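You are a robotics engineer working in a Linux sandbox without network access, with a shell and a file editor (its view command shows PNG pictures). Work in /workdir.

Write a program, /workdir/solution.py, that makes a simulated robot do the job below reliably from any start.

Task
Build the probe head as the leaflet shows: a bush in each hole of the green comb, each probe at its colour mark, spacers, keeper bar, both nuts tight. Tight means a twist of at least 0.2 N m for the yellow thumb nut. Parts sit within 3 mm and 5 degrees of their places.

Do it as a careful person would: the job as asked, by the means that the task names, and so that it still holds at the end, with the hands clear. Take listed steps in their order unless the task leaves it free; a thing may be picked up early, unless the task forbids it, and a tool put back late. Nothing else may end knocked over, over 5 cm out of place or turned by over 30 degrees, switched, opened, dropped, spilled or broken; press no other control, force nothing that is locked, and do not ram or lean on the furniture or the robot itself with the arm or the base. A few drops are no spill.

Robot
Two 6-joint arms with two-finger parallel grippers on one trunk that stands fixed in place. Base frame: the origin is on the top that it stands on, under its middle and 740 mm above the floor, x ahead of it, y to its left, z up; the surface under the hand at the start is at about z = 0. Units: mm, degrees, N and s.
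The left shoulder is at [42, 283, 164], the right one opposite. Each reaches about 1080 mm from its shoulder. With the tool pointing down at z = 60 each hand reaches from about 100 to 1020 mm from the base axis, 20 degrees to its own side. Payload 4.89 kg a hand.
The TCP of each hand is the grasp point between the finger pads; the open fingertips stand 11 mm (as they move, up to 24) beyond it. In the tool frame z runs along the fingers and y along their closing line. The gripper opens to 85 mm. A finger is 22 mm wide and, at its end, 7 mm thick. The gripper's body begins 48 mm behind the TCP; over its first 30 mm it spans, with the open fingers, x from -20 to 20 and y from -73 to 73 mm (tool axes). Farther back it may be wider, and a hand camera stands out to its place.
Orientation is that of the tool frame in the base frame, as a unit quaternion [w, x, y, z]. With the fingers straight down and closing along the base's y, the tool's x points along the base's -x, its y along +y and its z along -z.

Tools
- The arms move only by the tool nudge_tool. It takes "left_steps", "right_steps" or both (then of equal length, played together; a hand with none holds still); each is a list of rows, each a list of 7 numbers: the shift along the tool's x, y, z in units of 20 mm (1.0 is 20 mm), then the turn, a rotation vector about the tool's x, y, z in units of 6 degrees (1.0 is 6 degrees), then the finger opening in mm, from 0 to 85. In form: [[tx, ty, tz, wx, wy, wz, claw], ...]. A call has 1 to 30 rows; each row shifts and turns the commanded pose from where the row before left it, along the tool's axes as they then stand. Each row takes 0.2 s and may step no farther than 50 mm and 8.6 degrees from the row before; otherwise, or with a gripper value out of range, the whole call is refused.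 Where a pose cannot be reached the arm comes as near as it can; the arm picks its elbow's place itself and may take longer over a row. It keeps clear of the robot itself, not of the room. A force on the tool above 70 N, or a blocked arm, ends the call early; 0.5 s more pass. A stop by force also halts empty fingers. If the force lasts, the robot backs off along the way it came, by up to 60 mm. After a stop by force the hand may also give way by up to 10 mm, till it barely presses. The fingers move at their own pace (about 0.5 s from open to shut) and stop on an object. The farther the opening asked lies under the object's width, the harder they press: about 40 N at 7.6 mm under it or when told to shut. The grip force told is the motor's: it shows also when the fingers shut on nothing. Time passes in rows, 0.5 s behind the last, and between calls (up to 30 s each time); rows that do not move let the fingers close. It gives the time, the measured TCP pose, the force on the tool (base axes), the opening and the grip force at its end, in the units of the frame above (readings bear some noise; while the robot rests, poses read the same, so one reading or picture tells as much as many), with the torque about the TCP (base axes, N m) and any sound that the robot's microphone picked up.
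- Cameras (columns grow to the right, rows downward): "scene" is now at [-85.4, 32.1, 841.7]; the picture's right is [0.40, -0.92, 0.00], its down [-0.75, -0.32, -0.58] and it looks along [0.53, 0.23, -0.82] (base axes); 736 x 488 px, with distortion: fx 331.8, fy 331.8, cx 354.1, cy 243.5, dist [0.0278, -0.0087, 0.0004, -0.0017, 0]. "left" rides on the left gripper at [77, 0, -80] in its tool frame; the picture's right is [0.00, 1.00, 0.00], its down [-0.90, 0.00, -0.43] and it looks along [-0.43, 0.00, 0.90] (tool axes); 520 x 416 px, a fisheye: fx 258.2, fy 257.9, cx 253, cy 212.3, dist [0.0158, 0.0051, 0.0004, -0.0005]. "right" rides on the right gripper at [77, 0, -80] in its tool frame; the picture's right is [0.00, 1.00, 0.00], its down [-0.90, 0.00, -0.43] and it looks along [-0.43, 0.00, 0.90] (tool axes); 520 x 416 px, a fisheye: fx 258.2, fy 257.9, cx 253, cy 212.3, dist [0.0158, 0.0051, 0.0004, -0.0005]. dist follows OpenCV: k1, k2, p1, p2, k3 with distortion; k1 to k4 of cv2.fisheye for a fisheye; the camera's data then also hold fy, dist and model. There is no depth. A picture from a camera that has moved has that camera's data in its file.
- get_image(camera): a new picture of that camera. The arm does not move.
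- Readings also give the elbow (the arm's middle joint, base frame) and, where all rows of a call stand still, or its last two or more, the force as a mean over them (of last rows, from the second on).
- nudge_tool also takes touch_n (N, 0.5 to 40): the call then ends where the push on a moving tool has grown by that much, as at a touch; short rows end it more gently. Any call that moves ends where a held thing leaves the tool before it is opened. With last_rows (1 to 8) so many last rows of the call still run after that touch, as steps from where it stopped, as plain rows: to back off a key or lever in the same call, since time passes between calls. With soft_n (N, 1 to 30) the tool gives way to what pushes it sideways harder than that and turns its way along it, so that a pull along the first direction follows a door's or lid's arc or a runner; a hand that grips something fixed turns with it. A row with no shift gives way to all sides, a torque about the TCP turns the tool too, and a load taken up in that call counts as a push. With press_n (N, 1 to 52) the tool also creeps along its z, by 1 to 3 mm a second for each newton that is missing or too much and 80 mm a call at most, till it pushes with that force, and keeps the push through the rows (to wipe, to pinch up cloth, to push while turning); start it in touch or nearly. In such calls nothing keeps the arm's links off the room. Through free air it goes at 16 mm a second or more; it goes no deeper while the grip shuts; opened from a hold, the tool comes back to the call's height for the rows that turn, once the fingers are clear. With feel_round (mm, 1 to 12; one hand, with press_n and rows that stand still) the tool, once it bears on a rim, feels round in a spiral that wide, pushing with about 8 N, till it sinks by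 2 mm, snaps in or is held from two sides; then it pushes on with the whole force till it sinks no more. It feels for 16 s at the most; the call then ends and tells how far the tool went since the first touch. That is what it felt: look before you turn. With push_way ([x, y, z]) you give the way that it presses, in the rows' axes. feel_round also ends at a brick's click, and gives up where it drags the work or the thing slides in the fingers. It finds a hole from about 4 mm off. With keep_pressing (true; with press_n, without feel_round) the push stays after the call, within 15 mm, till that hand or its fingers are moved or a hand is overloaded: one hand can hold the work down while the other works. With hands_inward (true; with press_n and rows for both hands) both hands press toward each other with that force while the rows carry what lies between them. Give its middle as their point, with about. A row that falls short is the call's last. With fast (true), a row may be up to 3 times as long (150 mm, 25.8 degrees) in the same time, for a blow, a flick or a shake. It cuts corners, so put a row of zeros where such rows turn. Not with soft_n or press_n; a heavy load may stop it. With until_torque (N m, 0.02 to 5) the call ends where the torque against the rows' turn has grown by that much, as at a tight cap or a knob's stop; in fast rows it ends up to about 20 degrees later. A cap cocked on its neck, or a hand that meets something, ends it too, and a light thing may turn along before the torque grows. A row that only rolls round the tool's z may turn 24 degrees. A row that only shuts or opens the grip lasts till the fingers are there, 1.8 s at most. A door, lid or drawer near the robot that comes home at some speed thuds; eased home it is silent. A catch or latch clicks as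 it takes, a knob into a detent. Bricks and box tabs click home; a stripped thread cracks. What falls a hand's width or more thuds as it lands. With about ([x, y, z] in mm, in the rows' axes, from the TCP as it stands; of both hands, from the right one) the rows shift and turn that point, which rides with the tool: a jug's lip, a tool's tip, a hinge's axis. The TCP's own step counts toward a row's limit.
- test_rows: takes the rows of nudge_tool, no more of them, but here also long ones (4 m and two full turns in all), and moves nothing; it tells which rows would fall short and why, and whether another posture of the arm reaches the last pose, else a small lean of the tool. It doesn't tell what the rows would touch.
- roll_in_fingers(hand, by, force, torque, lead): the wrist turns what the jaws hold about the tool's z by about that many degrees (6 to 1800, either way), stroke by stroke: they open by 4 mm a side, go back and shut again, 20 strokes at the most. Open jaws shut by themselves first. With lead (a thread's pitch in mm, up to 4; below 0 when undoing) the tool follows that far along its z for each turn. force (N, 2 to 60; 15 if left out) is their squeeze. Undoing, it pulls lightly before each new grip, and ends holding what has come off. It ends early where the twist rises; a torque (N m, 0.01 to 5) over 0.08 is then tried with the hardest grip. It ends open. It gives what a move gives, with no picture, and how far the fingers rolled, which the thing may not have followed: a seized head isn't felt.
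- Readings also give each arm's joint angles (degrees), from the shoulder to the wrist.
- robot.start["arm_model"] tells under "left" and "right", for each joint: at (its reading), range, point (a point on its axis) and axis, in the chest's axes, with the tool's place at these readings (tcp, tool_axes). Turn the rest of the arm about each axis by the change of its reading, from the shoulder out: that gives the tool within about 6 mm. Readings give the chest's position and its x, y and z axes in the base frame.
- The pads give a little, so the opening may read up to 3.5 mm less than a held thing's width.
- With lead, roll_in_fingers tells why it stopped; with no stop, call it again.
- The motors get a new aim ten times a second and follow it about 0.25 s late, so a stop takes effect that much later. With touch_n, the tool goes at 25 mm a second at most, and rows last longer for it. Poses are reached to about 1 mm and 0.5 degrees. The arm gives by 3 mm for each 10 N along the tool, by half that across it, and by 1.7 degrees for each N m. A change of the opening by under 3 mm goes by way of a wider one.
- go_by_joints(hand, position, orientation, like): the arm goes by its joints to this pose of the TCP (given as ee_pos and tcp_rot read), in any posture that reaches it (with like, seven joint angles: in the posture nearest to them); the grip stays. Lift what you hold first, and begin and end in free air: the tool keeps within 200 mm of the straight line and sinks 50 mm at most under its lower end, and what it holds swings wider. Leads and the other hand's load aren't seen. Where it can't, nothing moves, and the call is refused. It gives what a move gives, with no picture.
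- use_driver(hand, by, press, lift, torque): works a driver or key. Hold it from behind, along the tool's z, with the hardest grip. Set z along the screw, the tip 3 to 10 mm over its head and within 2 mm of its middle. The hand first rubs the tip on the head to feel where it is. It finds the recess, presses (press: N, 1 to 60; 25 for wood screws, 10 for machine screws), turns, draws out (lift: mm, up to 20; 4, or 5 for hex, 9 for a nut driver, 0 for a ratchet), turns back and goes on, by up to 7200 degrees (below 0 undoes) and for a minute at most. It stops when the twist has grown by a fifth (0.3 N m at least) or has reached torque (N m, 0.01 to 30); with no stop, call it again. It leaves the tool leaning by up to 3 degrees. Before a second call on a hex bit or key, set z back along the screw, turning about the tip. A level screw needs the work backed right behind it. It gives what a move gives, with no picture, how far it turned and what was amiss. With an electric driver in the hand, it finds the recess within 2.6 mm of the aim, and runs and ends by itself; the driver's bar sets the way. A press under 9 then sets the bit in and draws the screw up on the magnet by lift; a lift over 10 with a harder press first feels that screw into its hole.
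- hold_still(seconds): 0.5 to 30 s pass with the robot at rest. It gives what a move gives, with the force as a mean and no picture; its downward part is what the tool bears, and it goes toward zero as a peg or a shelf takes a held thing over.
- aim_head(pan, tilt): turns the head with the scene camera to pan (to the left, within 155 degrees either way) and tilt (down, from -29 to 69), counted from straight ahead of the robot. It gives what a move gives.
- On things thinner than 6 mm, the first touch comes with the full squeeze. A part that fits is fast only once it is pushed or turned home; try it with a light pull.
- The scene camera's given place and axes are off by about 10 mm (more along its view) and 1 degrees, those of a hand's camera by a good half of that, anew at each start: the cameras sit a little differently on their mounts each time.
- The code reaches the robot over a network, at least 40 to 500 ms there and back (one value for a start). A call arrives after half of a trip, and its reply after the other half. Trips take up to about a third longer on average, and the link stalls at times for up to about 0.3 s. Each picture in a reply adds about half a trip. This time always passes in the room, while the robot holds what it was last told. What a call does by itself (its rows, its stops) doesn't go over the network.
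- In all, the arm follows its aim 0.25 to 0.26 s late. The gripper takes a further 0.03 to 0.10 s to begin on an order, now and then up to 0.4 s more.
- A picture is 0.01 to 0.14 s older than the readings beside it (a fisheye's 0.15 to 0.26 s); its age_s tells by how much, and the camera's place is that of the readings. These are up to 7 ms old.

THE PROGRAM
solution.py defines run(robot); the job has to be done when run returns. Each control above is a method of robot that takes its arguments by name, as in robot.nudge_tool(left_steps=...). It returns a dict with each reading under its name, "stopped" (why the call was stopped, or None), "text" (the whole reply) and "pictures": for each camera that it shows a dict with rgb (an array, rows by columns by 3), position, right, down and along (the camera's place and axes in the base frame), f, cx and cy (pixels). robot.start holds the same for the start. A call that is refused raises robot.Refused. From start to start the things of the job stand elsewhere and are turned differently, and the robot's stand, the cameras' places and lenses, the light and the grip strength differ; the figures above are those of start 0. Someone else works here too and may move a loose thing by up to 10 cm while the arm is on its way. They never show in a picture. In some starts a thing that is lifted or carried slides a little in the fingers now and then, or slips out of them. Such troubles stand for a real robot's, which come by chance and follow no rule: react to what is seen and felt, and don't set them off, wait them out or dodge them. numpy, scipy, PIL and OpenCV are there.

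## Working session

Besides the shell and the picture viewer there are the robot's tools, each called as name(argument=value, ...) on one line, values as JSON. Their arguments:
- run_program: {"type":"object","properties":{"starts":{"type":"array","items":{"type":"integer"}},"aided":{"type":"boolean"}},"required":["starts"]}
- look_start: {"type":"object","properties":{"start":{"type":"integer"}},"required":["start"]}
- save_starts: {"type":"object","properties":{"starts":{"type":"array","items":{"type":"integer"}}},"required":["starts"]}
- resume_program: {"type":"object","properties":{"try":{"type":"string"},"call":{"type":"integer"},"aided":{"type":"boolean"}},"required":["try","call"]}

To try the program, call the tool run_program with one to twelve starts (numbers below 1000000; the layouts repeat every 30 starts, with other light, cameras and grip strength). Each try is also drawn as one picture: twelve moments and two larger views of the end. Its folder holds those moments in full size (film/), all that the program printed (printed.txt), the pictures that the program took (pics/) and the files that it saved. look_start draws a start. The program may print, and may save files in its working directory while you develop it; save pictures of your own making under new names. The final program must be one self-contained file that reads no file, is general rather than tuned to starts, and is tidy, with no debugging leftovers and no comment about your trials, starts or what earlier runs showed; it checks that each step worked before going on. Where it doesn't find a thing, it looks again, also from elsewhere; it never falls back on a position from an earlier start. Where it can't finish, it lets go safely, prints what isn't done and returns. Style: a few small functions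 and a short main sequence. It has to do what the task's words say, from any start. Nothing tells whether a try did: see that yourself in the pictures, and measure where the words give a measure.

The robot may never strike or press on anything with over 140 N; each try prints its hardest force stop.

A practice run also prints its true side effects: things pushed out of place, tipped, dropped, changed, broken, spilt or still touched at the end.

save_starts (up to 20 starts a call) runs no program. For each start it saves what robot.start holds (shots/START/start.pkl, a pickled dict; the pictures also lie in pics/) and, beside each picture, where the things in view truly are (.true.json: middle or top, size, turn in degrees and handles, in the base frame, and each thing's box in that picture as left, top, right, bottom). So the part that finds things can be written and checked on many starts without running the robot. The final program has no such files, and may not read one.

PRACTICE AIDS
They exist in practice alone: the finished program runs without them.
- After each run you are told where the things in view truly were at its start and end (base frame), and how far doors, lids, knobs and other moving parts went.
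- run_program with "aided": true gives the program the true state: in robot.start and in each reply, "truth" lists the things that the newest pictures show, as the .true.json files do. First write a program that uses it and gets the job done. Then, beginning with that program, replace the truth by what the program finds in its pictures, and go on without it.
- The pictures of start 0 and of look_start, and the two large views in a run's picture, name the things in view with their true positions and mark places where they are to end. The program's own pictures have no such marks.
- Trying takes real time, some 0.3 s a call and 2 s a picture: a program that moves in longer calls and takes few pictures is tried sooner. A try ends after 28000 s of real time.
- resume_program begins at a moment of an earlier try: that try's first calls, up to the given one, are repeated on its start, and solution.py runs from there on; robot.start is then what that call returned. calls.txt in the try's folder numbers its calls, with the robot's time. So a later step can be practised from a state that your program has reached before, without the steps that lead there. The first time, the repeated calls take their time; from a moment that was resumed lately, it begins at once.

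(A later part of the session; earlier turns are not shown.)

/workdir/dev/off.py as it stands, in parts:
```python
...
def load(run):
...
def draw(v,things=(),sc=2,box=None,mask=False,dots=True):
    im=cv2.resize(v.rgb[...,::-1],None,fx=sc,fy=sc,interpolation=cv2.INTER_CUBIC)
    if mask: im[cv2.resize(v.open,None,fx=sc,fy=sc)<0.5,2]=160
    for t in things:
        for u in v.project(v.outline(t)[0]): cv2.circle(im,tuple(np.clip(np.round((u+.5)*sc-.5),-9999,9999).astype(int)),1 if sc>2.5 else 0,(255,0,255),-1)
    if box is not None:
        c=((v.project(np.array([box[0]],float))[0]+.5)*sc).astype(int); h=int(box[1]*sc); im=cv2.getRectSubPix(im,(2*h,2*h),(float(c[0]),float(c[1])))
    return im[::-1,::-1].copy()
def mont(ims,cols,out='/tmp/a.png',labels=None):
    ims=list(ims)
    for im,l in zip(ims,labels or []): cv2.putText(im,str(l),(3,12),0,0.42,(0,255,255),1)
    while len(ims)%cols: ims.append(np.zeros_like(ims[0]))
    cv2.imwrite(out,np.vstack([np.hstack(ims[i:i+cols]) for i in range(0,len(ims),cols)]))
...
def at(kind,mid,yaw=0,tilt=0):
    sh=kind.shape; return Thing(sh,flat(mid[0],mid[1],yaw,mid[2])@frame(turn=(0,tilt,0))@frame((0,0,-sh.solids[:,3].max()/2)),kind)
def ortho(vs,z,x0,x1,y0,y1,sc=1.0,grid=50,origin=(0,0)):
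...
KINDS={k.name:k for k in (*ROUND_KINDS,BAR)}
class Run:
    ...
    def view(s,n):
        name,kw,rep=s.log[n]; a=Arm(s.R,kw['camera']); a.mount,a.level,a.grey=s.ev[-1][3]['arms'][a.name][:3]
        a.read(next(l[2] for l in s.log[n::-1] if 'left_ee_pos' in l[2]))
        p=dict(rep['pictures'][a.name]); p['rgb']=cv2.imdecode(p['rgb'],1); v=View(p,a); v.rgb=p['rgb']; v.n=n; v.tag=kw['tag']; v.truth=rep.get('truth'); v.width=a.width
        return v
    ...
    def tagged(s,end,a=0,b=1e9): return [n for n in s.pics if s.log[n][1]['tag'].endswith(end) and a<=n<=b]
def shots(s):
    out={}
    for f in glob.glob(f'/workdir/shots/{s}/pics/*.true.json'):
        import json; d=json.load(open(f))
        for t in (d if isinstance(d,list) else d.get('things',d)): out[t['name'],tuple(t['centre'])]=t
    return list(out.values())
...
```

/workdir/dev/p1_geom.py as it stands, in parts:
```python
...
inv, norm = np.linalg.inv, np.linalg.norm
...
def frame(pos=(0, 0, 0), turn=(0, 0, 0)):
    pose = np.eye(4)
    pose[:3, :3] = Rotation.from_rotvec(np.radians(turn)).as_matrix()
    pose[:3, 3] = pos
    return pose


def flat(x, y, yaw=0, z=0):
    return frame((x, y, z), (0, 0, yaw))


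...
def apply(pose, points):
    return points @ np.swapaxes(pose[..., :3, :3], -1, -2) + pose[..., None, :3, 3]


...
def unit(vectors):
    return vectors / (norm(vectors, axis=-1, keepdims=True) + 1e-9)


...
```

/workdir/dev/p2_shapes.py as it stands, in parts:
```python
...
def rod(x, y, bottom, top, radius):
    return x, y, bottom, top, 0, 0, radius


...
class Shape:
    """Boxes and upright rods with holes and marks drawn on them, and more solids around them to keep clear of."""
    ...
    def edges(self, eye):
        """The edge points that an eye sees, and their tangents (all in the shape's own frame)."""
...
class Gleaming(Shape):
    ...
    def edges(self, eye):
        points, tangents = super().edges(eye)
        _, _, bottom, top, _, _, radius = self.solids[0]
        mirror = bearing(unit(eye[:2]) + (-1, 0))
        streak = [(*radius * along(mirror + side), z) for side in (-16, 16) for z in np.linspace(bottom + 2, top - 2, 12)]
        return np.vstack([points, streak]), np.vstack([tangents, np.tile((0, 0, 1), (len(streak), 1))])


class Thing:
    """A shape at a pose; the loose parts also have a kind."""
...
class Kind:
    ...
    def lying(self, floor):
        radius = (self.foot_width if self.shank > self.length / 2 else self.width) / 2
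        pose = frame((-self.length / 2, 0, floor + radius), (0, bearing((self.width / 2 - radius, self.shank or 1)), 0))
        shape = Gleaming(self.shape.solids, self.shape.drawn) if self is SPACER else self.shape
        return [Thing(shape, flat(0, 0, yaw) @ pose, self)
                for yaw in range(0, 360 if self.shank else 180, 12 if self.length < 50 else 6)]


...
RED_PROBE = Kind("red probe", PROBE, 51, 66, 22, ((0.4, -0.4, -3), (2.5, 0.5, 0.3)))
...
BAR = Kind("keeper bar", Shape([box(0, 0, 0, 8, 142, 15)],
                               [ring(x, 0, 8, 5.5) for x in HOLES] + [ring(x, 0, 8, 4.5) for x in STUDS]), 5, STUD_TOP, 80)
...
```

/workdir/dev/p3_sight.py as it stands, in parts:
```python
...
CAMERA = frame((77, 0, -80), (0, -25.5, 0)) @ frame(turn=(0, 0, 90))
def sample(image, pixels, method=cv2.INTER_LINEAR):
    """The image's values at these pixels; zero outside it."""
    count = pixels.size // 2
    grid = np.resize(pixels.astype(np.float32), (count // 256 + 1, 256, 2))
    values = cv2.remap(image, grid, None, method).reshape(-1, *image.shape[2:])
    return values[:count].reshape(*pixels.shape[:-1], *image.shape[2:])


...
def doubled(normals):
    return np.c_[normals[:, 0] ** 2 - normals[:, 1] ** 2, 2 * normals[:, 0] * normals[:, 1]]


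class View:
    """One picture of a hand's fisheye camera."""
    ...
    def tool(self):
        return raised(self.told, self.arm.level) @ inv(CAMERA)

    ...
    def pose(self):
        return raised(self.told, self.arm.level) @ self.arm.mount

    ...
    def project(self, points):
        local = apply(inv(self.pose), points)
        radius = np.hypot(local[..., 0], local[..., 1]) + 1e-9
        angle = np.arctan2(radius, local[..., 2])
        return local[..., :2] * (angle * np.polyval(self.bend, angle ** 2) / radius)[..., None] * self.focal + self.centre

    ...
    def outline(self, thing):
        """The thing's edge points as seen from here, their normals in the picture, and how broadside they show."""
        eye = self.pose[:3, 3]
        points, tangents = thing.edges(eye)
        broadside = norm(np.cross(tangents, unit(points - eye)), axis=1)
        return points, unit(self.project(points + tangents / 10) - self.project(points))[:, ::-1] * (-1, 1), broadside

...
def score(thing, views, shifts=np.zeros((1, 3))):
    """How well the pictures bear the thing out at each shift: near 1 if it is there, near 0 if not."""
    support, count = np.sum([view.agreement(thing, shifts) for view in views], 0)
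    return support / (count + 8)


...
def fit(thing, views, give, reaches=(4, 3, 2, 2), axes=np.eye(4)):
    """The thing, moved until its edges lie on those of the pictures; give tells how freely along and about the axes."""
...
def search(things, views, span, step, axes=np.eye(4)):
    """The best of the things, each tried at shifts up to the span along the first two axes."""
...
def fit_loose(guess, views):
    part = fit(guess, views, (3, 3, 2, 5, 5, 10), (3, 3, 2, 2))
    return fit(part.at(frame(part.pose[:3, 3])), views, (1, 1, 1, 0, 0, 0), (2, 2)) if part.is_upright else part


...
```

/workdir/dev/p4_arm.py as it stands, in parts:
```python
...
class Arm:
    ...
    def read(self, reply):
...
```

View /tmp/a.png

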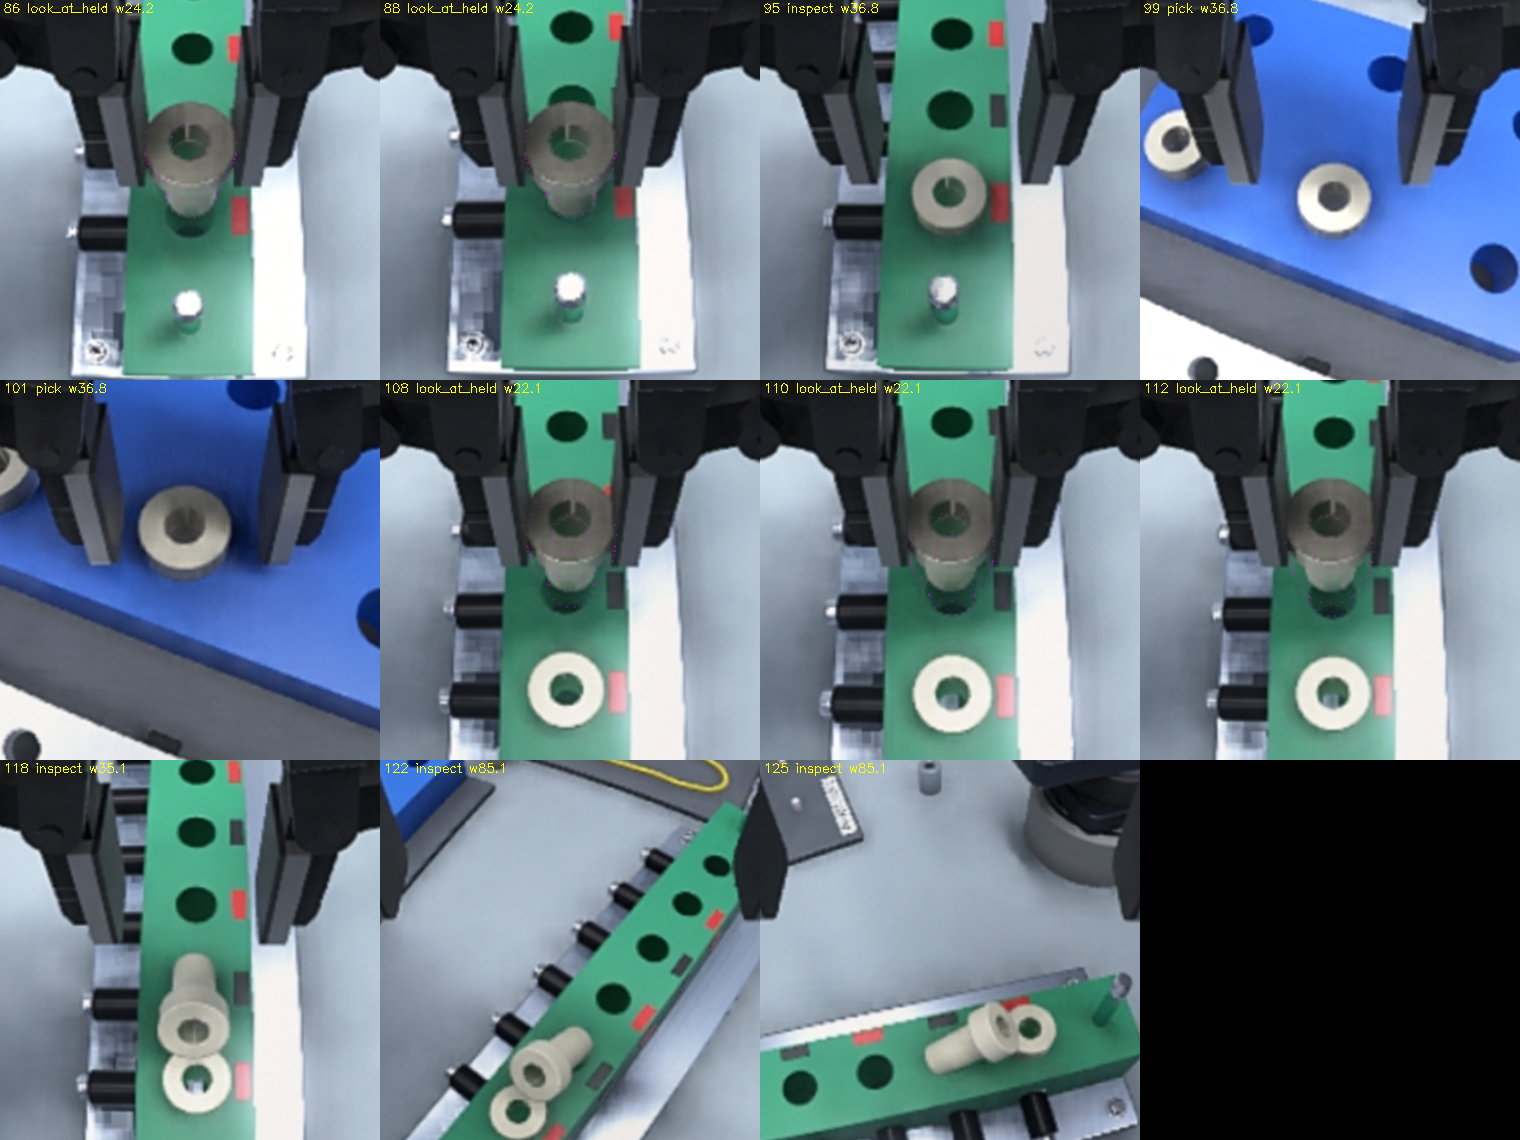

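```bash
cd /workdir; cat > /tmp/e2.py <<'E'
exec(open('/workdir/dev/off.py').read())
def inhand(v,h0,full=False):
    kind=h0.kind; tool=v.tool; g=(h0.pose@(0,0,kind.grip,1))[:3]
    xs=np.arange(-8,8.1,1); zs=np.arange(-6,8.1,1)
    sh=np.array([(x,0,z) for x in xs for z in zs])@tool[:3,:3].T
    best=[]
    for a in range(-30,31,3):
        t=h0.at(tool@frame(g,(0,a,0))@frame(-g)@h0.pose); s=score(t,[v],sh); i=s.argmax(); best.append(t.at(frame(sh[i])@t.pose,s[i]))
    b=sorted(best,key=lambda t:-t.score)[:4]
    b=max((fit(t,[v],(2,0.5,2,0,4,0),(2,2,2),tool) for t in b),key=lambda t:t.score)
    loc=inv(tool)@b.pose; d=(loc@(0,0,kind.grip,1))[:3]-g; rot=Rotation.from_matrix(loc[:3,:3]@h0.pose[:3,:3].T).as_rotvec(degrees=True)[1]
    foot=loc[:3,3]-h0.pose[:3,3]
    return b,d,rot,foot
for s in map(int,sys.argv[1:]):
    r=Run(f'011_start{s}')
    picks=[e for e in r.ev if e[1]=='pick' and e[2]=='out']
    for e,nx in zip(picks,picks[1:]+[(1e9,)]):
        h=e[3]['arms'][e[3]['arm']][3]
        if not h: continue
        h0=Thing(KINDS[h[0]].shape,h[1],KINDS[h[0]]); out=''
        if h0.kind is BAR: continue
        for n in r.tagged('look_at_held',e[0],nx[0])[:2]:
            v=r.view(n); b,d,rot,foot=inhand(v,h0); s0=fit(h0.at(v.tool@h0.pose),[v],(0,0.5,0.3,0,0,0),(2,2),v.tool).score
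            out+=' | %d w%.1f s%.2f>%.2f d(%.1f %.1f) r%.0f'%(n,v.width,s0,b.score,d[0],d[2],rot)
        print(s,h[0][:3],out)
E
(OMP_NUM_THREADS=1 python /tmp/e2.py 0 6 > /tmp/o1 &  OMP_NUM_THREADS=1 python /tmp/e2.py 16 19 > /tmp/o2; wait); cat /tmp/o1 /tmp/o2
```

```text
0 bus  | 82 w24.0 s0.48>0.56 d(-1.1 -0.1) r-2 | 86 w24.0 s0.47>0.58 d(-0.7 -0.7) r-3
0 bus  | 107 w22.8 s0.51>0.58 d(-1.3 0.3) r0 | 109 w22.8 s0.49>0.56 d(1.2 -2.9) r4
0 bus  | 129 w23.8 s0.53>0.60 d(-1.3 0.0) r1 | 131 w23.8 s0.51>0.60 d(-1.5 0.3) r1
0 bus  | 153 w23.5 s0.55>0.58 d(-1.5 0.3) r1 | 155 w23.5 s0.54>0.63 d(-1.9 0.7) r1
0 bus  | 176 w23.6 s0.52>0.57 d(-1.5 0.6) r1 | 178 w23.6 s0.51>0.56 d(-1.4 0.5) r1
0 bus  | 198 w24.1 s0.55>0.56 d(-0.1 0.5) r1 | 200 w24.1 s0.58>0.59 d(-0.3 0.7) r1
0 red  | 264 w17.2 s0.32>0.32 d(2.4 -0.8) r11 | 266 w17.2 s0.33>0.33 d(-2.8 3.2) r2
0 red  | 288 w16.8 s0.28>0.30 d(2.1 -4.5) r-5 | 290 w16.8 s0.31>0.32 d(-3.5 4.2) r6
0 red  | 311 w16.3 s0.33>0.39 d(-5.3 5.8) r8 | 315 w16.3 s0.33>0.37 d(-6.2 6.8) r6
0 bla  | 341 w16.6 s0.30>0.36 d(3.2 -5.9) r-7 | 343 w16.6 s0.30>0.31 d(3.0 -5.9) r-6
0 bla  | 371 w16.9 s0.38>0.37 d(-5.2 7.3) r10 | 375 w16.9 s0.36>0.36 d(2.7 -4.7) r-5
0 bla  | 401 w17.0 s0.39>0.40 d(-0.7 0.1) r0 | 403 w17.0 s0.40>0.40 d(0.0 -0.6) r0
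0 spa  | 424 w17.4 s0.43>0.46 d(-2.2 2.2) r1 | 426 w17.4 s0.45>0.47 d(-0.8 0.5) r-1
0 spa  | 448 w16.9 s0.62>0.62 d(-1.4 1.1) r-0 | 450 w16.9 s0.56>0.57 d(-1.5 1.3) r-0
0 nut  | 535 w26.8 s0.50>0.63 d(-4.4 5.4) r-3 | 537 w26.8 s0.50>0.59 d(-5.0 6.0) r-4
0 nut  | 563 w26.0 s0.54>0.65 d(-3.2 4.3) r0 | 565 w26.0 s0.54>0.62 d(-4.1 5.5) r-3
6 bus  | 86 w24.2 s0.54>0.55 d(-0.6 0.2) r-0 | 88 w24.2 s0.51>0.52 d(0.2 -0.8) r-1
6 bus  | 108 w22.1 s0.06>0.56 d(-1.8 -2.5) r-2 | 110 w22.1 s0.09>0.57 d(-1.7 -2.6) r-2
6 bus  | 139 w23.4 s0.48>0.48 d(-7.6 6.8) r-26 | 141 w23.4 s0.46>0.50 d(-8.2 6.9) r-30
6 bus  | 272 w23.2 s0.42>0.43 d(0.2 -0.3) r1 | 274 w23.2 s0.43>0.45 d(-0.6 0.4) r1
6 bus  | 345 w24.2 s0.55>0.57 d(-1.0 -0.1) r1 | 347 w24.2 s0.57>0.58 d(-0.6 -0.5) r0
6 bus  | 473 w23.6 s0.47>0.49 d(-1.2 0.4) r-0 | 475 w22.6 s0.19>0.43 d(-7.3 5.6) r-30
6 bus  | 545 w22.6 s0.22>0.46 d(-2.2 0.3) r-3 | 547 w22.6 s0.18>0.44 d(-8.8 5.8) r-30
6 bus  | 652 w22.1 s0.31>0.43 d(-1.1 -0.8) r-3
6 bus  | 673 w21.9 s0.36>0.60 d(-0.0 2.0) r-4 | 675 w21.9 s0.35>0.59 d(0.1 1.8) r-5
16 bus  | 82 w23.7 s0.55>0.58 d(-0.5 0.1) r1 | 84 w23.7 s0.60>0.62 d(-0.8 0.6) r1
16 bus  | 107 w23.7 s0.55>0.56 d(-0.7 1.4) r-1 | 109 w23.7 s0.55>0.56 d(-0.6 1.3) r-1
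16 bus  | 130 w23.8 s0.61>0.62 d(-0.6 1.4) r1 | 132 w23.8 s0.62>0.63 d(-0.7 1.5) r1
16 bus  | 155 w23.7 s0.59>0.62 d(-1.0 1.5) r2 | 157 w23.7 s0.58>0.59 d(-0.7 1.1) r1
16 bus  | 178 w24.1 s0.64>0.71 d(-0.6 -0.6) r-3 | 180 w24.1 s0.65>0.72 d(-0.4 -0.7) r-4
16 bus  | 207 w22.5 s0.63>0.76 d(-4.8 7.8) r24 | 209 w22.5 s0.60>0.76 d(-4.8 7.7) r25
16 red  | 270 w16.2 s0.33>0.38 d(-0.8 3.6) r11 | 272 w16.2 s0.31>0.36 d(-2.6 4.3) r5
16 red  | 291 w16.8 s0.26>0.39 d(-2.3 5.1) r9 | 293 w16.8 s0.24>0.33 d(-3.1 6.0) r2
16 red  | 314 w16.4 s0.25>0.37 d(-3.6 7.0) r11 | 316 w16.4 s0.18>0.32 d(4.0 -4.3) r-6
16 bla  | 335 w16.8 s0.30>0.37 d(4.0 -4.8) r-6 | 337 w16.8 s0.31>0.36 d(-2.0 4.0) r1
16 bla  | 356 w16.7 s0.30>0.37 d(-0.3 2.9) r11 | 358 w16.7 s0.28>0.33 d(-3.2 5.8) r3
16 bla  | 379 w16.8 s0.21>0.34 d(4.5 -3.9) r-6 | 381 w16.8 s0.19>0.32 d(-3.0 6.9) r2
16 spa 
16 spa  | 473 w17.3 s0.55>0.55 d(-0.2 1.2) r-0 | 475 w17.3 s0.56>0.56 d(-0.1 1.1) r-0
16 spa  | 495 w17.8 s0.46>0.50 d(-1.1 2.3) r2 | 497 w17.8 s0.48>0.50 d(-1.0 2.1) r1
16 nut  | 545 w26.7 s0.61>0.70 d(-3.0 4.7) r-4 | 547 w26.7 s0.63>0.70 d(-2.8 4.4) r-1
16 nut  | 568 w25.1 s0.31>0.60 d(-2.9 5.1) r-3 | 570 w25.1 s0.24>0.58 d(-3.1 5.2) r-3
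19 bus  | 52 w23.3 s0.59>0.59 d(0.5 -0.7) r0 | 54 w23.3 s0.59>0.59 d(1.1 -1.4) r-0
19 bus  | 72 w22.0 s0.61>0.61 d(0.3 -0.2) r0 | 74 w22.0 s0.60>0.60 d(0.4 -0.3) r0
19 bus  | 93 w23.2 s0.56>0.56 d(0.8 -0.8) r0 | 95 w23.2 s0.56>0.56 d(0.4 -0.3) r0
19 bus  | 118 w23.8 s0.57>0.57 d(0.1 -0.0) r0 | 120 w23.8 s0.62>0.62 d(-0.1 0.3) r1
19 bus  | 140 w23.6 s0.61>0.62 d(-7.8 7.4) r-22 | 142 w23.6 s0.53>0.55 d(-7.9 7.4) r-22
```

```bash
cd /workdir; cat > /tmp/e3.py <<'E'
exec(open('/workdir/dev/off.py').read())
for run in sys.argv[1:]:
    r=Run(run)
    picks=[e for e in r.ev if e[1]=='pick' and e[2]=='out']; line=[]
    for e,nx in zip(picks,picks[1:]+[(1e9,)]):
        an=e[3]['arm']; h=e[3]['arms'][an][3]
        if not h: continue
        h0=Thing(KINDS[h[0]].shape,h[1],KINDS[h[0]]); out=''
        for n in r.tagged('look_at_held',e[0],nx[0])[:2]:
            rep=r.log[n][2]; p=rep['pictures'][an]
            R=np.transpose([p[k] for k in('right','down','along')]); T=np.eye(4); T[:3,:3]=R; T[:3,3]=p['position']; tool=T@inv(CAMERA)
            m=h0.at(tool@h0.pose).middle
            tr=min(rep['truth'],key=lambda t:norm(np.array(t['centre'])-m))
            d=(np.array(tr['centre'])-m)@tool[:3,:3]
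            out+=' (%.0f %.0f %.0f t%d)'%(*d,tr['tilt']) if norm(d)<30 else ' ?'
        line.append('%s%d:%s'%(h[0][:2],e[0],out))
    print(run,' '.join(line))
E
OMP_NUM_THREADS=1 python /tmp/e3.py 011_start{0,1,5,6,7,10,12,15,16,19}
```

```text
011_start0 bu78: (-0 1 -1 t2) (-1 1 -1 t2) bu103: (-1 1 -0 t1) (-0 2 -0 t1) bu125: (-1 1 -0 t1) (-0 1 -0 t1) bu149: (-1 1 -0 t0) (-1 1 -1 t0) bu172: (-0 1 -1 t0) (-1 1 -1 t0) bu194: (1 1 -0 t1) (1 1 -1 t1) re260: (-1 0 1 t1) (0 1 1 t0) re284: (-1 0 1 t0) (-0 -0 2 t0) re307: (-1 0 1 t0) (-2 0 1 t0) bl337: (-1 0 1 t1) (-1 1 2 t1) bl367: (0 0 1 t0) (-1 1 1 t0) bl397: (-1 0 2 t0) (-1 0 1 t0) sp420: (-1 -0 1 t0) (-1 0 1 t0) sp444: (-1 0 2 t1) (-1 1 2 t1) ke471: (-0 1 -1 t0) (-0 1 -1 t0) ke502: (1 2 -2 t4) (1 1 -2 t2) nu531: (-1 0 2 t0) (-1 1 2 t1) nu559: (-0 0 2 t0) (-1 0 2 t1)
011_start1 bu49: (-1 -0 -1 t1) (-1 -1 -0 t1) bu75: (-2 0 0 t0) (-2 0 0 t0) bu97: (-1 -0 -0 t1) (-1 -1 -0 t1) bu122: (-0 -0 0 t0) (-0 -0 -1 t0) bu148: (1 0 -2 t1) (1 1 -2 t1)
011_start5 bu49: (1 1 -1 t0) (1 1 -1 t0) bu70: (1 1 -1 t1) (1 0 -2 t1) bu93: (1 1 -1 t0) (1 1 -1 t0) bu119: bu171: (0 -1 -1 t0) (1 -1 -1 t0) bu196: (1 -1 -1 t2) (0 -1 -1 t2)
011_start6 bu82: (-1 1 -0 t1) (-1 0 0 t1) bu104: (-1 0 -3 t2) (-2 1 -3 t2) bu135: (-0 1 -1 t0) (-0 1 -1 t1) bu268: (0 1 -1 t1) (1 1 -0 t1) bu341: (-0 1 -0 t1) (-0 0 -1 t1) bu469: (-1 1 -1 t1) (-4 1 -2 t14) bu541: (-2 -0 -0 t3) (-3 1 -1 t5) bu648: (1 1 -2 t81) bu669: (1 1 0 t4) (1 1 1 t4)
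011_start7 bu51: (-0 -1 -2 t0) (-1 -0 -2 t0) bu74: (-1 -1 -1 t0) (-0 0 -0 t0) bu94: (-0 -0 -0 t0) (0 -0 -0 t0) bu117: (-1 -1 -0 t1) (-0 -1 -1 t0) bu138: (-1 -0 -1 t0) (-0 -0 -1 t1) bu159: (-1 -1 1 t1) (-1 -1 1 t0) re283: (1 -0 -1 t0) (2 -1 0 t0) re306: (0 -0 -0 t0) (0 -0 1 t1) re329: (1 0 0 t1) (1 -0 0 t0) bl350: (1 -0 2 t1) (0 -0 1 t0) bl373: (1 -0 -0 t0) (1 -0 0 t0) bl394: (1 -0 1 t0) (1 0 1 t0) sp415: (1 0 1 t0) (1 -0 1 t0) sp435: (0 -0 -0 t0) (0 -0 -1 t0) ke460: (-0 -0 0 t0) (-0 -0 0 t0) nu485: ? nu501: ? ? nu528: (2 0 0 t1) nu546: (2 -0 -1 t1) (1 -0 -0 t1)
011_start10 bu51: (-1 -1 -1 t1) (-1 -0 0 t1) bu72: (-3 -0 0 t1) (-2 0 -0 t1) bu98: (-1 -0 -0 t0) (-2 -0 -1 t0) bu121: (-1 -0 -1 t1) (-1 0 -0 t1) bu144: (-1 -0 -1 t0) (-2 -1 -1 t0) bu174: (1 1 -2 t82) bu196: (1 -0 -1 t1) (1 -0 -2 t1) re261: (1 -0 1 t1) (1 -0 0 t0) re282: (1 -0 0 t0) (1 -0 -0 t0) re304: (1 -0 0 t1) (0 -0 1 t0) bl327: (0 -0 0 t0) (1 -0 -0 t0) bl355: (1 -1 -13 t3) ? bl381: (1 0 1 t0) (1 -0 1 t0)
011_start12 bu79: (1 0 -0 t1) (1 -0 -1 t2) bu100: (2 0 -0 t1) (1 -0 -0 t0) bu123: (1 -1 -1 t1) (1 -0 -1 t1) bu144: (0 0 -1 t1) (1 -0 -1 t0) bu166: (0 0 0 t2) (0 0 -1 t2) bu189: (3 -1 -1 t0) (2 -0 -1 t0) re255: (1 1 0 t1) (1 0 -0 t0) re278: (1 1 0 t0) (0 0 0 t0) re306: (1 1 -10 t2) ?
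011_start15 bu48: (2 -0 -1 t1) (2 -0 -0 t0) bu73: (3 0 -0 t1) (3 -0 -0 t1) bu96: (3 1 -1 t0) (2 0 -0 t0) bu120: (3 0 -1 t1) (2 1 -0 t1) bu144: (3 -0 -0 t1) (3 -0 -1 t1) bu167: (3 1 -1 t0) (3 -0 -1 t1) re236: (2 1 1 t0) (2 0 1 t0) re261: (1 0 2 t1) (1 0 2 t0) re289: (2 -0 -11 t4) (1 0 -11 t5)
011_start16 bu78: (0 -1 -0 t1) (0 -1 0 t1) bu103: (-1 -1 -0 t1) (0 -1 -0 t2) bu126: (-0 -1 -0 t0) (0 -1 0 t0) bu151: (0 -1 0 t0) (1 -1 0 t0) bu174: (-0 -1 -1 t0) (-0 -1 0 t1) bu203: (0 -1 -1 t2) (0 -1 -1 t2) re266: (1 -0 2 t0) (1 -1 2 t0) re287: (2 -1 1 t0) (2 -1 1 t0) re310: (2 -0 2 t0) (2 -1 1 t0) bl331: (1 0 1 t0) (1 -1 2 t0) bl352: (2 -0 2 t0) (1 0 1 t0) bl375: (2 -1 2 t0) (2 -1 3 t0) sp398: sp469: (2 -0 1 t1) (1 -0 1 t0) sp491: (1 -1 1 t0) (1 -0 1 t0) ke515: (1 -1 -0 t0) (1 -1 -0 t0) nu541: (2 0 1 t0) (1 -1 2 t1) nu564: (1 -1 2 t0) (2 -0 2 t0)
011_start19 bu48: (1 -0 -0 t1) (1 -1 -1 t1) bu68: (0 -1 -1 t1) (1 -0 -0 t0) bu89: (1 -0 -0 t1) (1 -0 0 t1) bu114: (1 -0 -1 t1) (1 -1 -0 t1) bu136: (1 0 -1 t0) (1 -1 -0 t1)
```

```bash
cd /workdir; cat >> dev/off.py <<'E'
def nearest_views(r,c,count,a=0,b=1e9):
    got=[]
    for n in [n for n in r.pics if a<=n<=b]:
        p=list(r.log[n][2]['pictures'].values())[0]; d=unit(c-p['position'])
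        got.append((-(d@p['along'])+norm(c-p['position'])/1000,n))
    return [n for _,n in sorted(got)[:count]]
def truth_near(r,c,a=0,b=10**9):
    out=[]
    for i,l in list(enumerate(r.log))[a:b]:
        for t in l[2].get('truth') or []:
            if norm(np.array(t['centre'])-c)<15:
                k=(t['name'],tuple(t['centre']),t['yaw'],t['tilt'])
                if not out or out[-1][1]!=k: out.append((i,k))
    return out
E
cat > /tmp/e1.py <<'E'
exec(open('/workdir/dev/off.py').read())
ims=[];lab=[]
for run,c in (('011_start1',(426,538,11)),('011_start19',(472,343,13)),('011_start5',(480,162,19))):
    r=Run(run); c=np.array(c,float); print(run,truth_near(r,c)[:4], {k:v[1][:2,3] for k,v in r.ev[-1][3]['racks'].items()})
    ns=nearest_views(r,c,12,0,600)
    for n in ns[::4]:
        v=r.view(n); ims.append(draw(v,[],2,(c,120))); lab.append(n)
mont(ims,3,labels=lab)
E
OMP_NUM_THREADS=1 python /tmp/e1.py
```

```text
011_start1 [(0, ('insulating bush', (426.0, 538.0, 10.0), 151.0, 82))] {'probe': array([ 347.63, -164.58]), 'bush': array([346.89, 415.47])}
011_start19 [(0, ('insulating bush', (472.0, 343.0, 13.0), 48.0, 96))] {'probe': array([ 398.2 , -114.98]), 'bush': array([397.64, 465.75])}
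011_start5 [(122, ('insulating bush', (480.0, 162.0, 19.0), -163.0, 180))] {'probe': array([398.52, -65.63]), 'bush': array([399.02, 514.15])}
```

View /tmp/a.png

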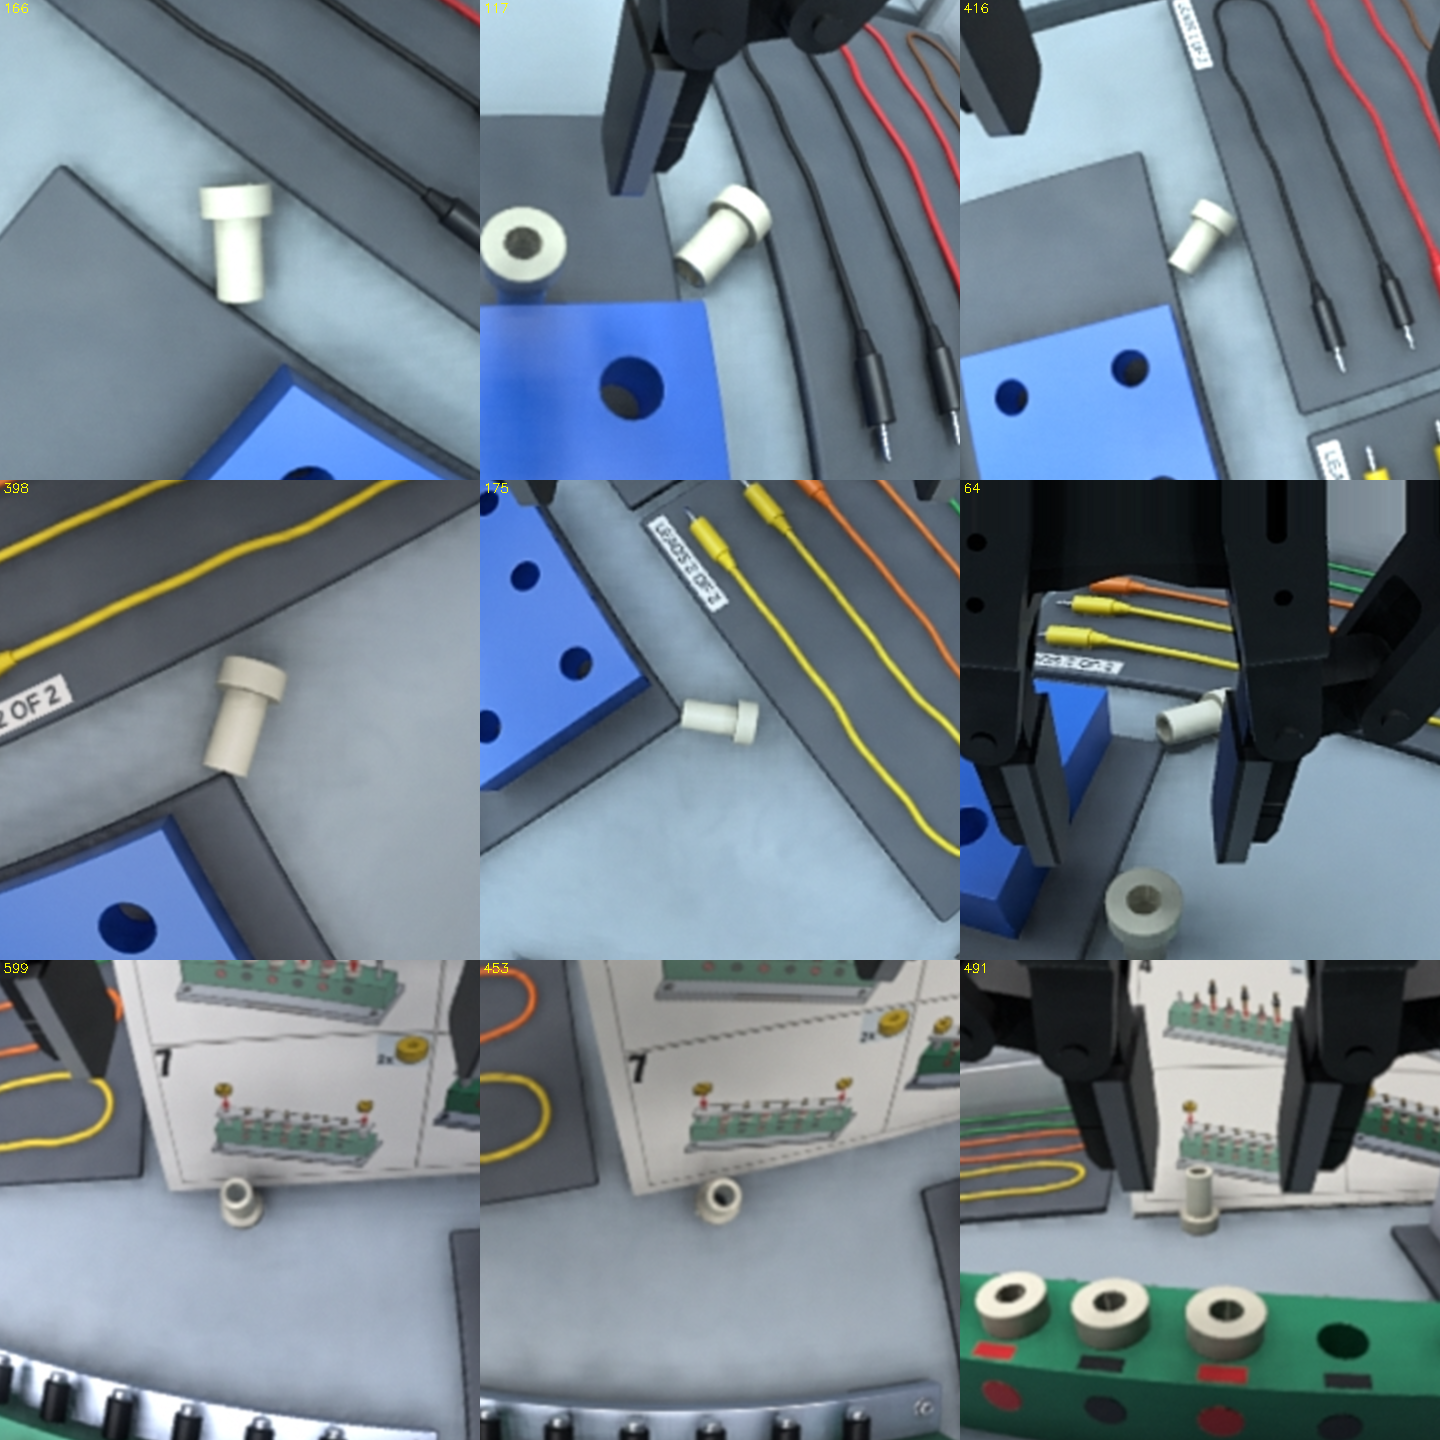

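```bash
cd /workdir; cat > /tmp/e1.py <<'E'
exec(open('/workdir/dev/off.py').read())
print({(t['name'],tuple(t['size'])) for s in range(20) for t in shots(s)})
ims=[]
for s in (5,15,12):
    r=Run(f'011_start{s}'); o=r.ev[-1][3]['racks']['probe'][1][:2,3]
    ns=r.tagged('survey'); ns=ns[-60:]
    vs=[r.view(n) for n in ns]
    vs=[v for v in vs if v.pose[0,3]>o[0]-130]
    ims.append(ortho(vs,0,-60,260,-400,900,1.2,50,o))
mont(ims,1)
E
OMP_NUM_THREADS=1 python /tmp/e1.py
```

```text
{('red contact probe', (17.0, 17.0, 80.0)), ('insulating bush', (24.0, 24.0, 38.0)), ('steel spacer', (18.0, 18.0, 24.0)), ('black contact probe', (17.0, 17.0, 80.0)), ('green probe comb', (296.0, 100.0, 98.0)), ('keeper bar', (284.0, 30.0, 8.0))}
```

View /tmp/a.png

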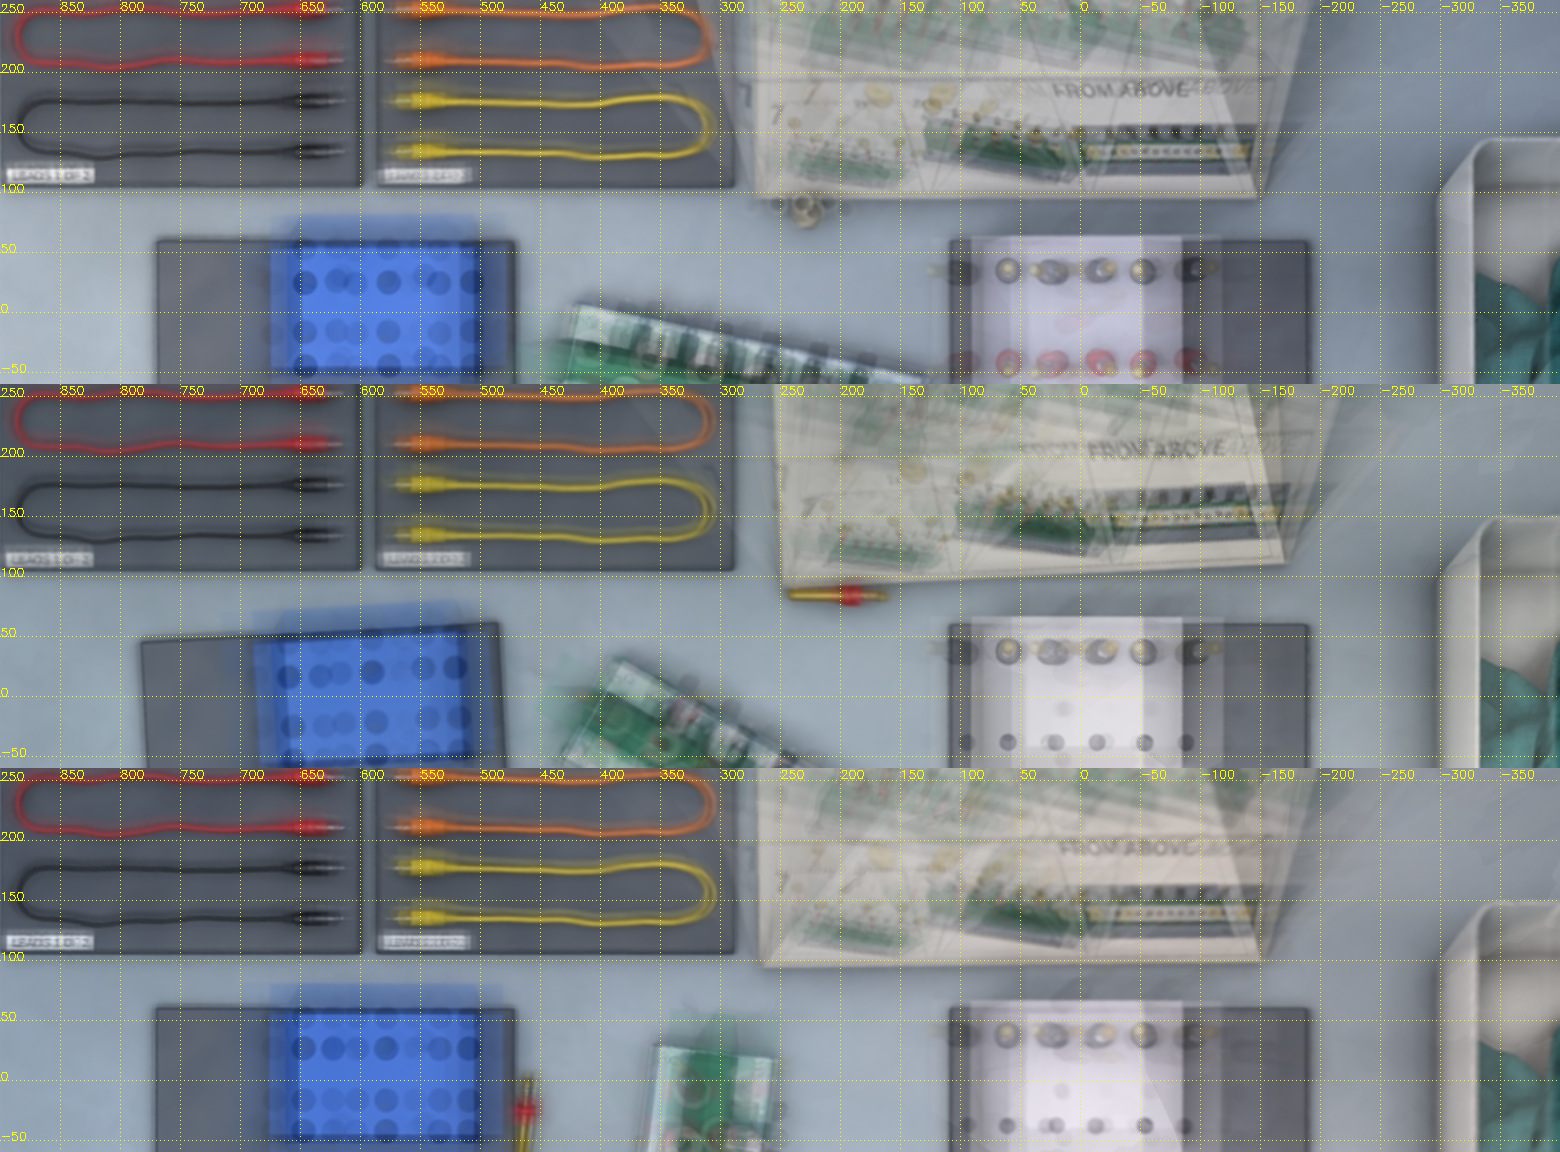

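```bash
cd /workdir; cat > /tmp/g2.py <<'E'
exec(open('/workdir/dev/off.py').read())
class A: pass
def mk(d):
    v=View.__new__(View); v.__dict__.update(d); a=A(); a.mount,a.level,a.grey=d['arm']; v.arm=a; return v
inst=[(a,b,c,[mk(d) for d in vs],p) for a,b,c,vs,p in pickle.load(open('/tmp/probes.pkl','rb'))]
for run,c,yaw in (('011_start10',(345,-45,8),0),('011_start12',(361,297,8),0),('011_start15',(480,188,8),0)):
    r=Run(run); c=np.array(c,float); vs=[r.view(n) for n in nearest_views(r,c,4,900)]
    g=search([t.at(flat(*c[:2])@t.pose) for t in RED_PROBE.lying(0)],vs,3,1); g=fit_loose(g,vs); print(run,g.score,g.middle)
    inst.append(('lying',0,'',vs,g.pose))
def model(p,head):
    rs,z0,rc,z1,rn,z2,rk,z3=p
    s=[rod(0,0,0,z0,rs),rod(0,0,z0,z1,rc),rod(0,0,z1,z2,rn),rod(0,0,z2,z3,rk)]
    return Shape(s[1:] if head else s)
GIVE={'seated':(1,1,0.3,2,2,0),'held':(0.7,0.7,0.7,0.5,0.5,0),'lying':(2,2,1,3,3,3)}
p=[4,44,8.5,58,3,69,4,79]
poses=[i[4] for i in inst]
def refit(p):
    return [fit(Thing(model(p,i[0]=='seated'),i[4]),i[3],GIVE[i[0]],(3,2,2)).pose for i in inst]
def ev(p):
    m={h:model(p,h) for h in (0,1)}; out={}
    for i,pose in zip(inst,poses): out.setdefault(i[0],[]).append(score(Thing(m[i[0]=='seated'],pose),i[3])[0])
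    return {k:np.mean(v) for k,v in out.items()}
for it in range(2):
    poses=refit(p); print(p,ev(p))
    for j in range(8):
        ds=(-0.6,-0.3,0,0.3,0.6) if j%2==0 else (-2,-1,0,1,2)
        res=[ev(p[:j]+[p[j]+d]+p[j+1:]) for d in ds]; tot=[sum(x.values()) for x in res]
        p[j]=round(p[j]+ds[int(np.argmax(tot))],2)
poses=refit(p); print(p,ev(p))
# support by group
grp={}
for i,pose in zip(inst,poses):
    t=Thing(model(p,i[0]=='seated'),pose)
    for v in i[3]:
        pts,nrm,br=v.outline(t); px=v.project(pts); w=sample(v.open,px)*br**2; sup=(sample(v.field,px)*doubled(nrm)).sum(-1)
        loc=apply(inv(pose),pts); eye=(inv(pose)@v.pose[:,3])[:3]; tan=t.edges(v.pose[:3,3])[1]@pose[:3,2]
        for l,tt,s,ww in zip(loc,tan,sup,w):
            key=(i[0],'flank' if abs(tt)>.5 else 'ring%d%s'%(round(l[2]),'n' if l[:2]@eye[:2]>0 else 'f'),round(float(norm(l[:2])),1))
            g=grp.setdefault(key,[0,0]); g[0]+=s*ww; g[1]+=ww
for k in sorted(grp):
    if grp[k][1]>10: print(k,'%.2f n%d'%(grp[k][0]/grp[k][1],grp[k][1]))
E
OMP_NUM_THREADS=1 python /tmp/g2.py
```

```text
011_start10 0.3524769590505501 [345.97 -43.53   5.01]
011_start12 0.34879591053174813 [362.7  296.53   3.76]
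011_start15 0.2372874639213025 [481.65 186.9    2.54]
[4, 44, 8.5, 58, 3, 69, 4, 79] {'held': np.float64(0.32548990186749566), 'seated': np.float64(0.34628731603489704), 'lying': np.float64(0.3409523187352934)}
[4, 44, 8.2, 58, 3.3, 71, 4, 78] {'held': np.float64(0.3647660510566066), 'seated': np.float64(0.38469714756254414), 'lying': np.float64(0.34179071993096893)}
[4, 44, 7.9, 58, 3.3, 73, 4, 78] {'held': np.float64(0.37549454853010233), 'seated': np.float64(0.39981933164195455), 'lying': np.float64(0.3337794922210959)}
('held', 'flank', 3.3) 0.34 n125
('held', 'flank', 4.0) 0.58 n207
('held', 'ring0f', 4.0) 0.11 n44
('held', 'ring0n', 4.0) 0.37 n151
('held', 'ring44n', 7.9) 0.75 n181
('held', 'ring58f', 3.3) 0.25 n16
('held', 'ring58f', 7.9) 0.55 n72
('held', 'ring58n', 3.3) 0.65 n133
('held', 'ring58n', 7.9) 0.16 n143
('held', 'ring73f', 4.0) 0.65 n29
('held', 'ring73n', 4.0) 0.23 n129
('held', 'ring78f', 4.0) 0.52 n141
('held', 'ring78n', 4.0) 0.09 n126
('lying', 'flank', 3.3) 0.32 n116
('lying', 'flank', 4.0) 0.60 n355
('lying', 'flank', 7.9) 0.75 n117
('lying', 'ring0f', 4.0) 0.27 n15
('lying', 'ring0n', 4.0) 0.25 n39
('lying', 'ring44f', 7.9) -0.11 n19
('lying', 'ring44n', 4.0) -0.03 n32
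('lying', 'ring44n', 7.9) -0.10 n56
('lying', 'ring58f', 7.9) 0.04 n14
('lying', 'ring58n', 7.9) 0.26 n56
('lying', 'ring73f', 4.0) -0.46 n11
('lying', 'ring73n', 3.3) -0.40 n36
('lying', 'ring73n', 4.0) -0.41 n40
('lying', 'ring78n', 4.0) 0.37 n40
('seated', 'flank', 3.3) 0.12 n101
('seated', 'flank', 4.0) 0.35 n50
('seated', 'flank', 7.9) 0.80 n96
('seated', 'ring44f', 7.9) 0.65 n42
('seated', 'ring44n', 7.9) 0.83 n400
('seated', 'ring58f', 3.3) 0.02 n45
('seated', 'ring58f', 7.9) 0.49 n267
('seated', 'ring58n', 3.3) 0.34 n250
('seated', 'ring58n', 7.9) 0.32 n394
('seated', 'ring73f', 4.0) 0.21 n47
('seated', 'ring73n', 4.0) 0.20 n261
('seated', 'ring78f', 4.0) 0.35 n267
('seated', 'ring78n', 4.0) 0.09 n259
```

```bash
cd /workdir; cat > /tmp/e1.py <<'E'
exec(open('/workdir/dev/off.py').read())
ims=[]
for run,c,yaw in (('011_start10',(345,-45,8),0),('011_start12',(361,297,8),0),('011_start15',(480,188,8),0)):
    r=Run(run); c=np.array(c,float); vs=[r.view(n) for n in nearest_views(r,c,3,900)]
    g0=search([t.at(flat(*c[:2])@t.pose) for t in RED_PROBE.lying(0)],vs,3,1); g=fit_loose(g0,vs); print(run,g0.score,g0.middle,g0.pose[:3,2],g.score,g.middle,g.pose[:3,2])
    ims+=[draw(v,[g],4,(c,48)) for v in vs]
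mont(ims,3)
E
OMP_NUM_THREADS=1 python /tmp/e1.py
```

```text
011_start10 0.366119016258668 [344.79 -44.     8.07] [0.99 0.   0.1 ] 0.35448090899664564 [345.91 -43.67   5.3 ] [0.99 0.   0.12]
011_start12 0.3231780318348026 [361.79 296.02   8.07] [ 0.99 -0.1   0.1 ] 0.33721097058955846 [362.63 296.63   2.79] [ 0.99 -0.07  0.14]
011_start15 0.26038467575741037 [480.   187.21   8.07] [-0.   -0.99  0.1 ] 0.24331860705504588 [481.5  187.05   3.17] [-0.02 -0.99  0.1 ]
```

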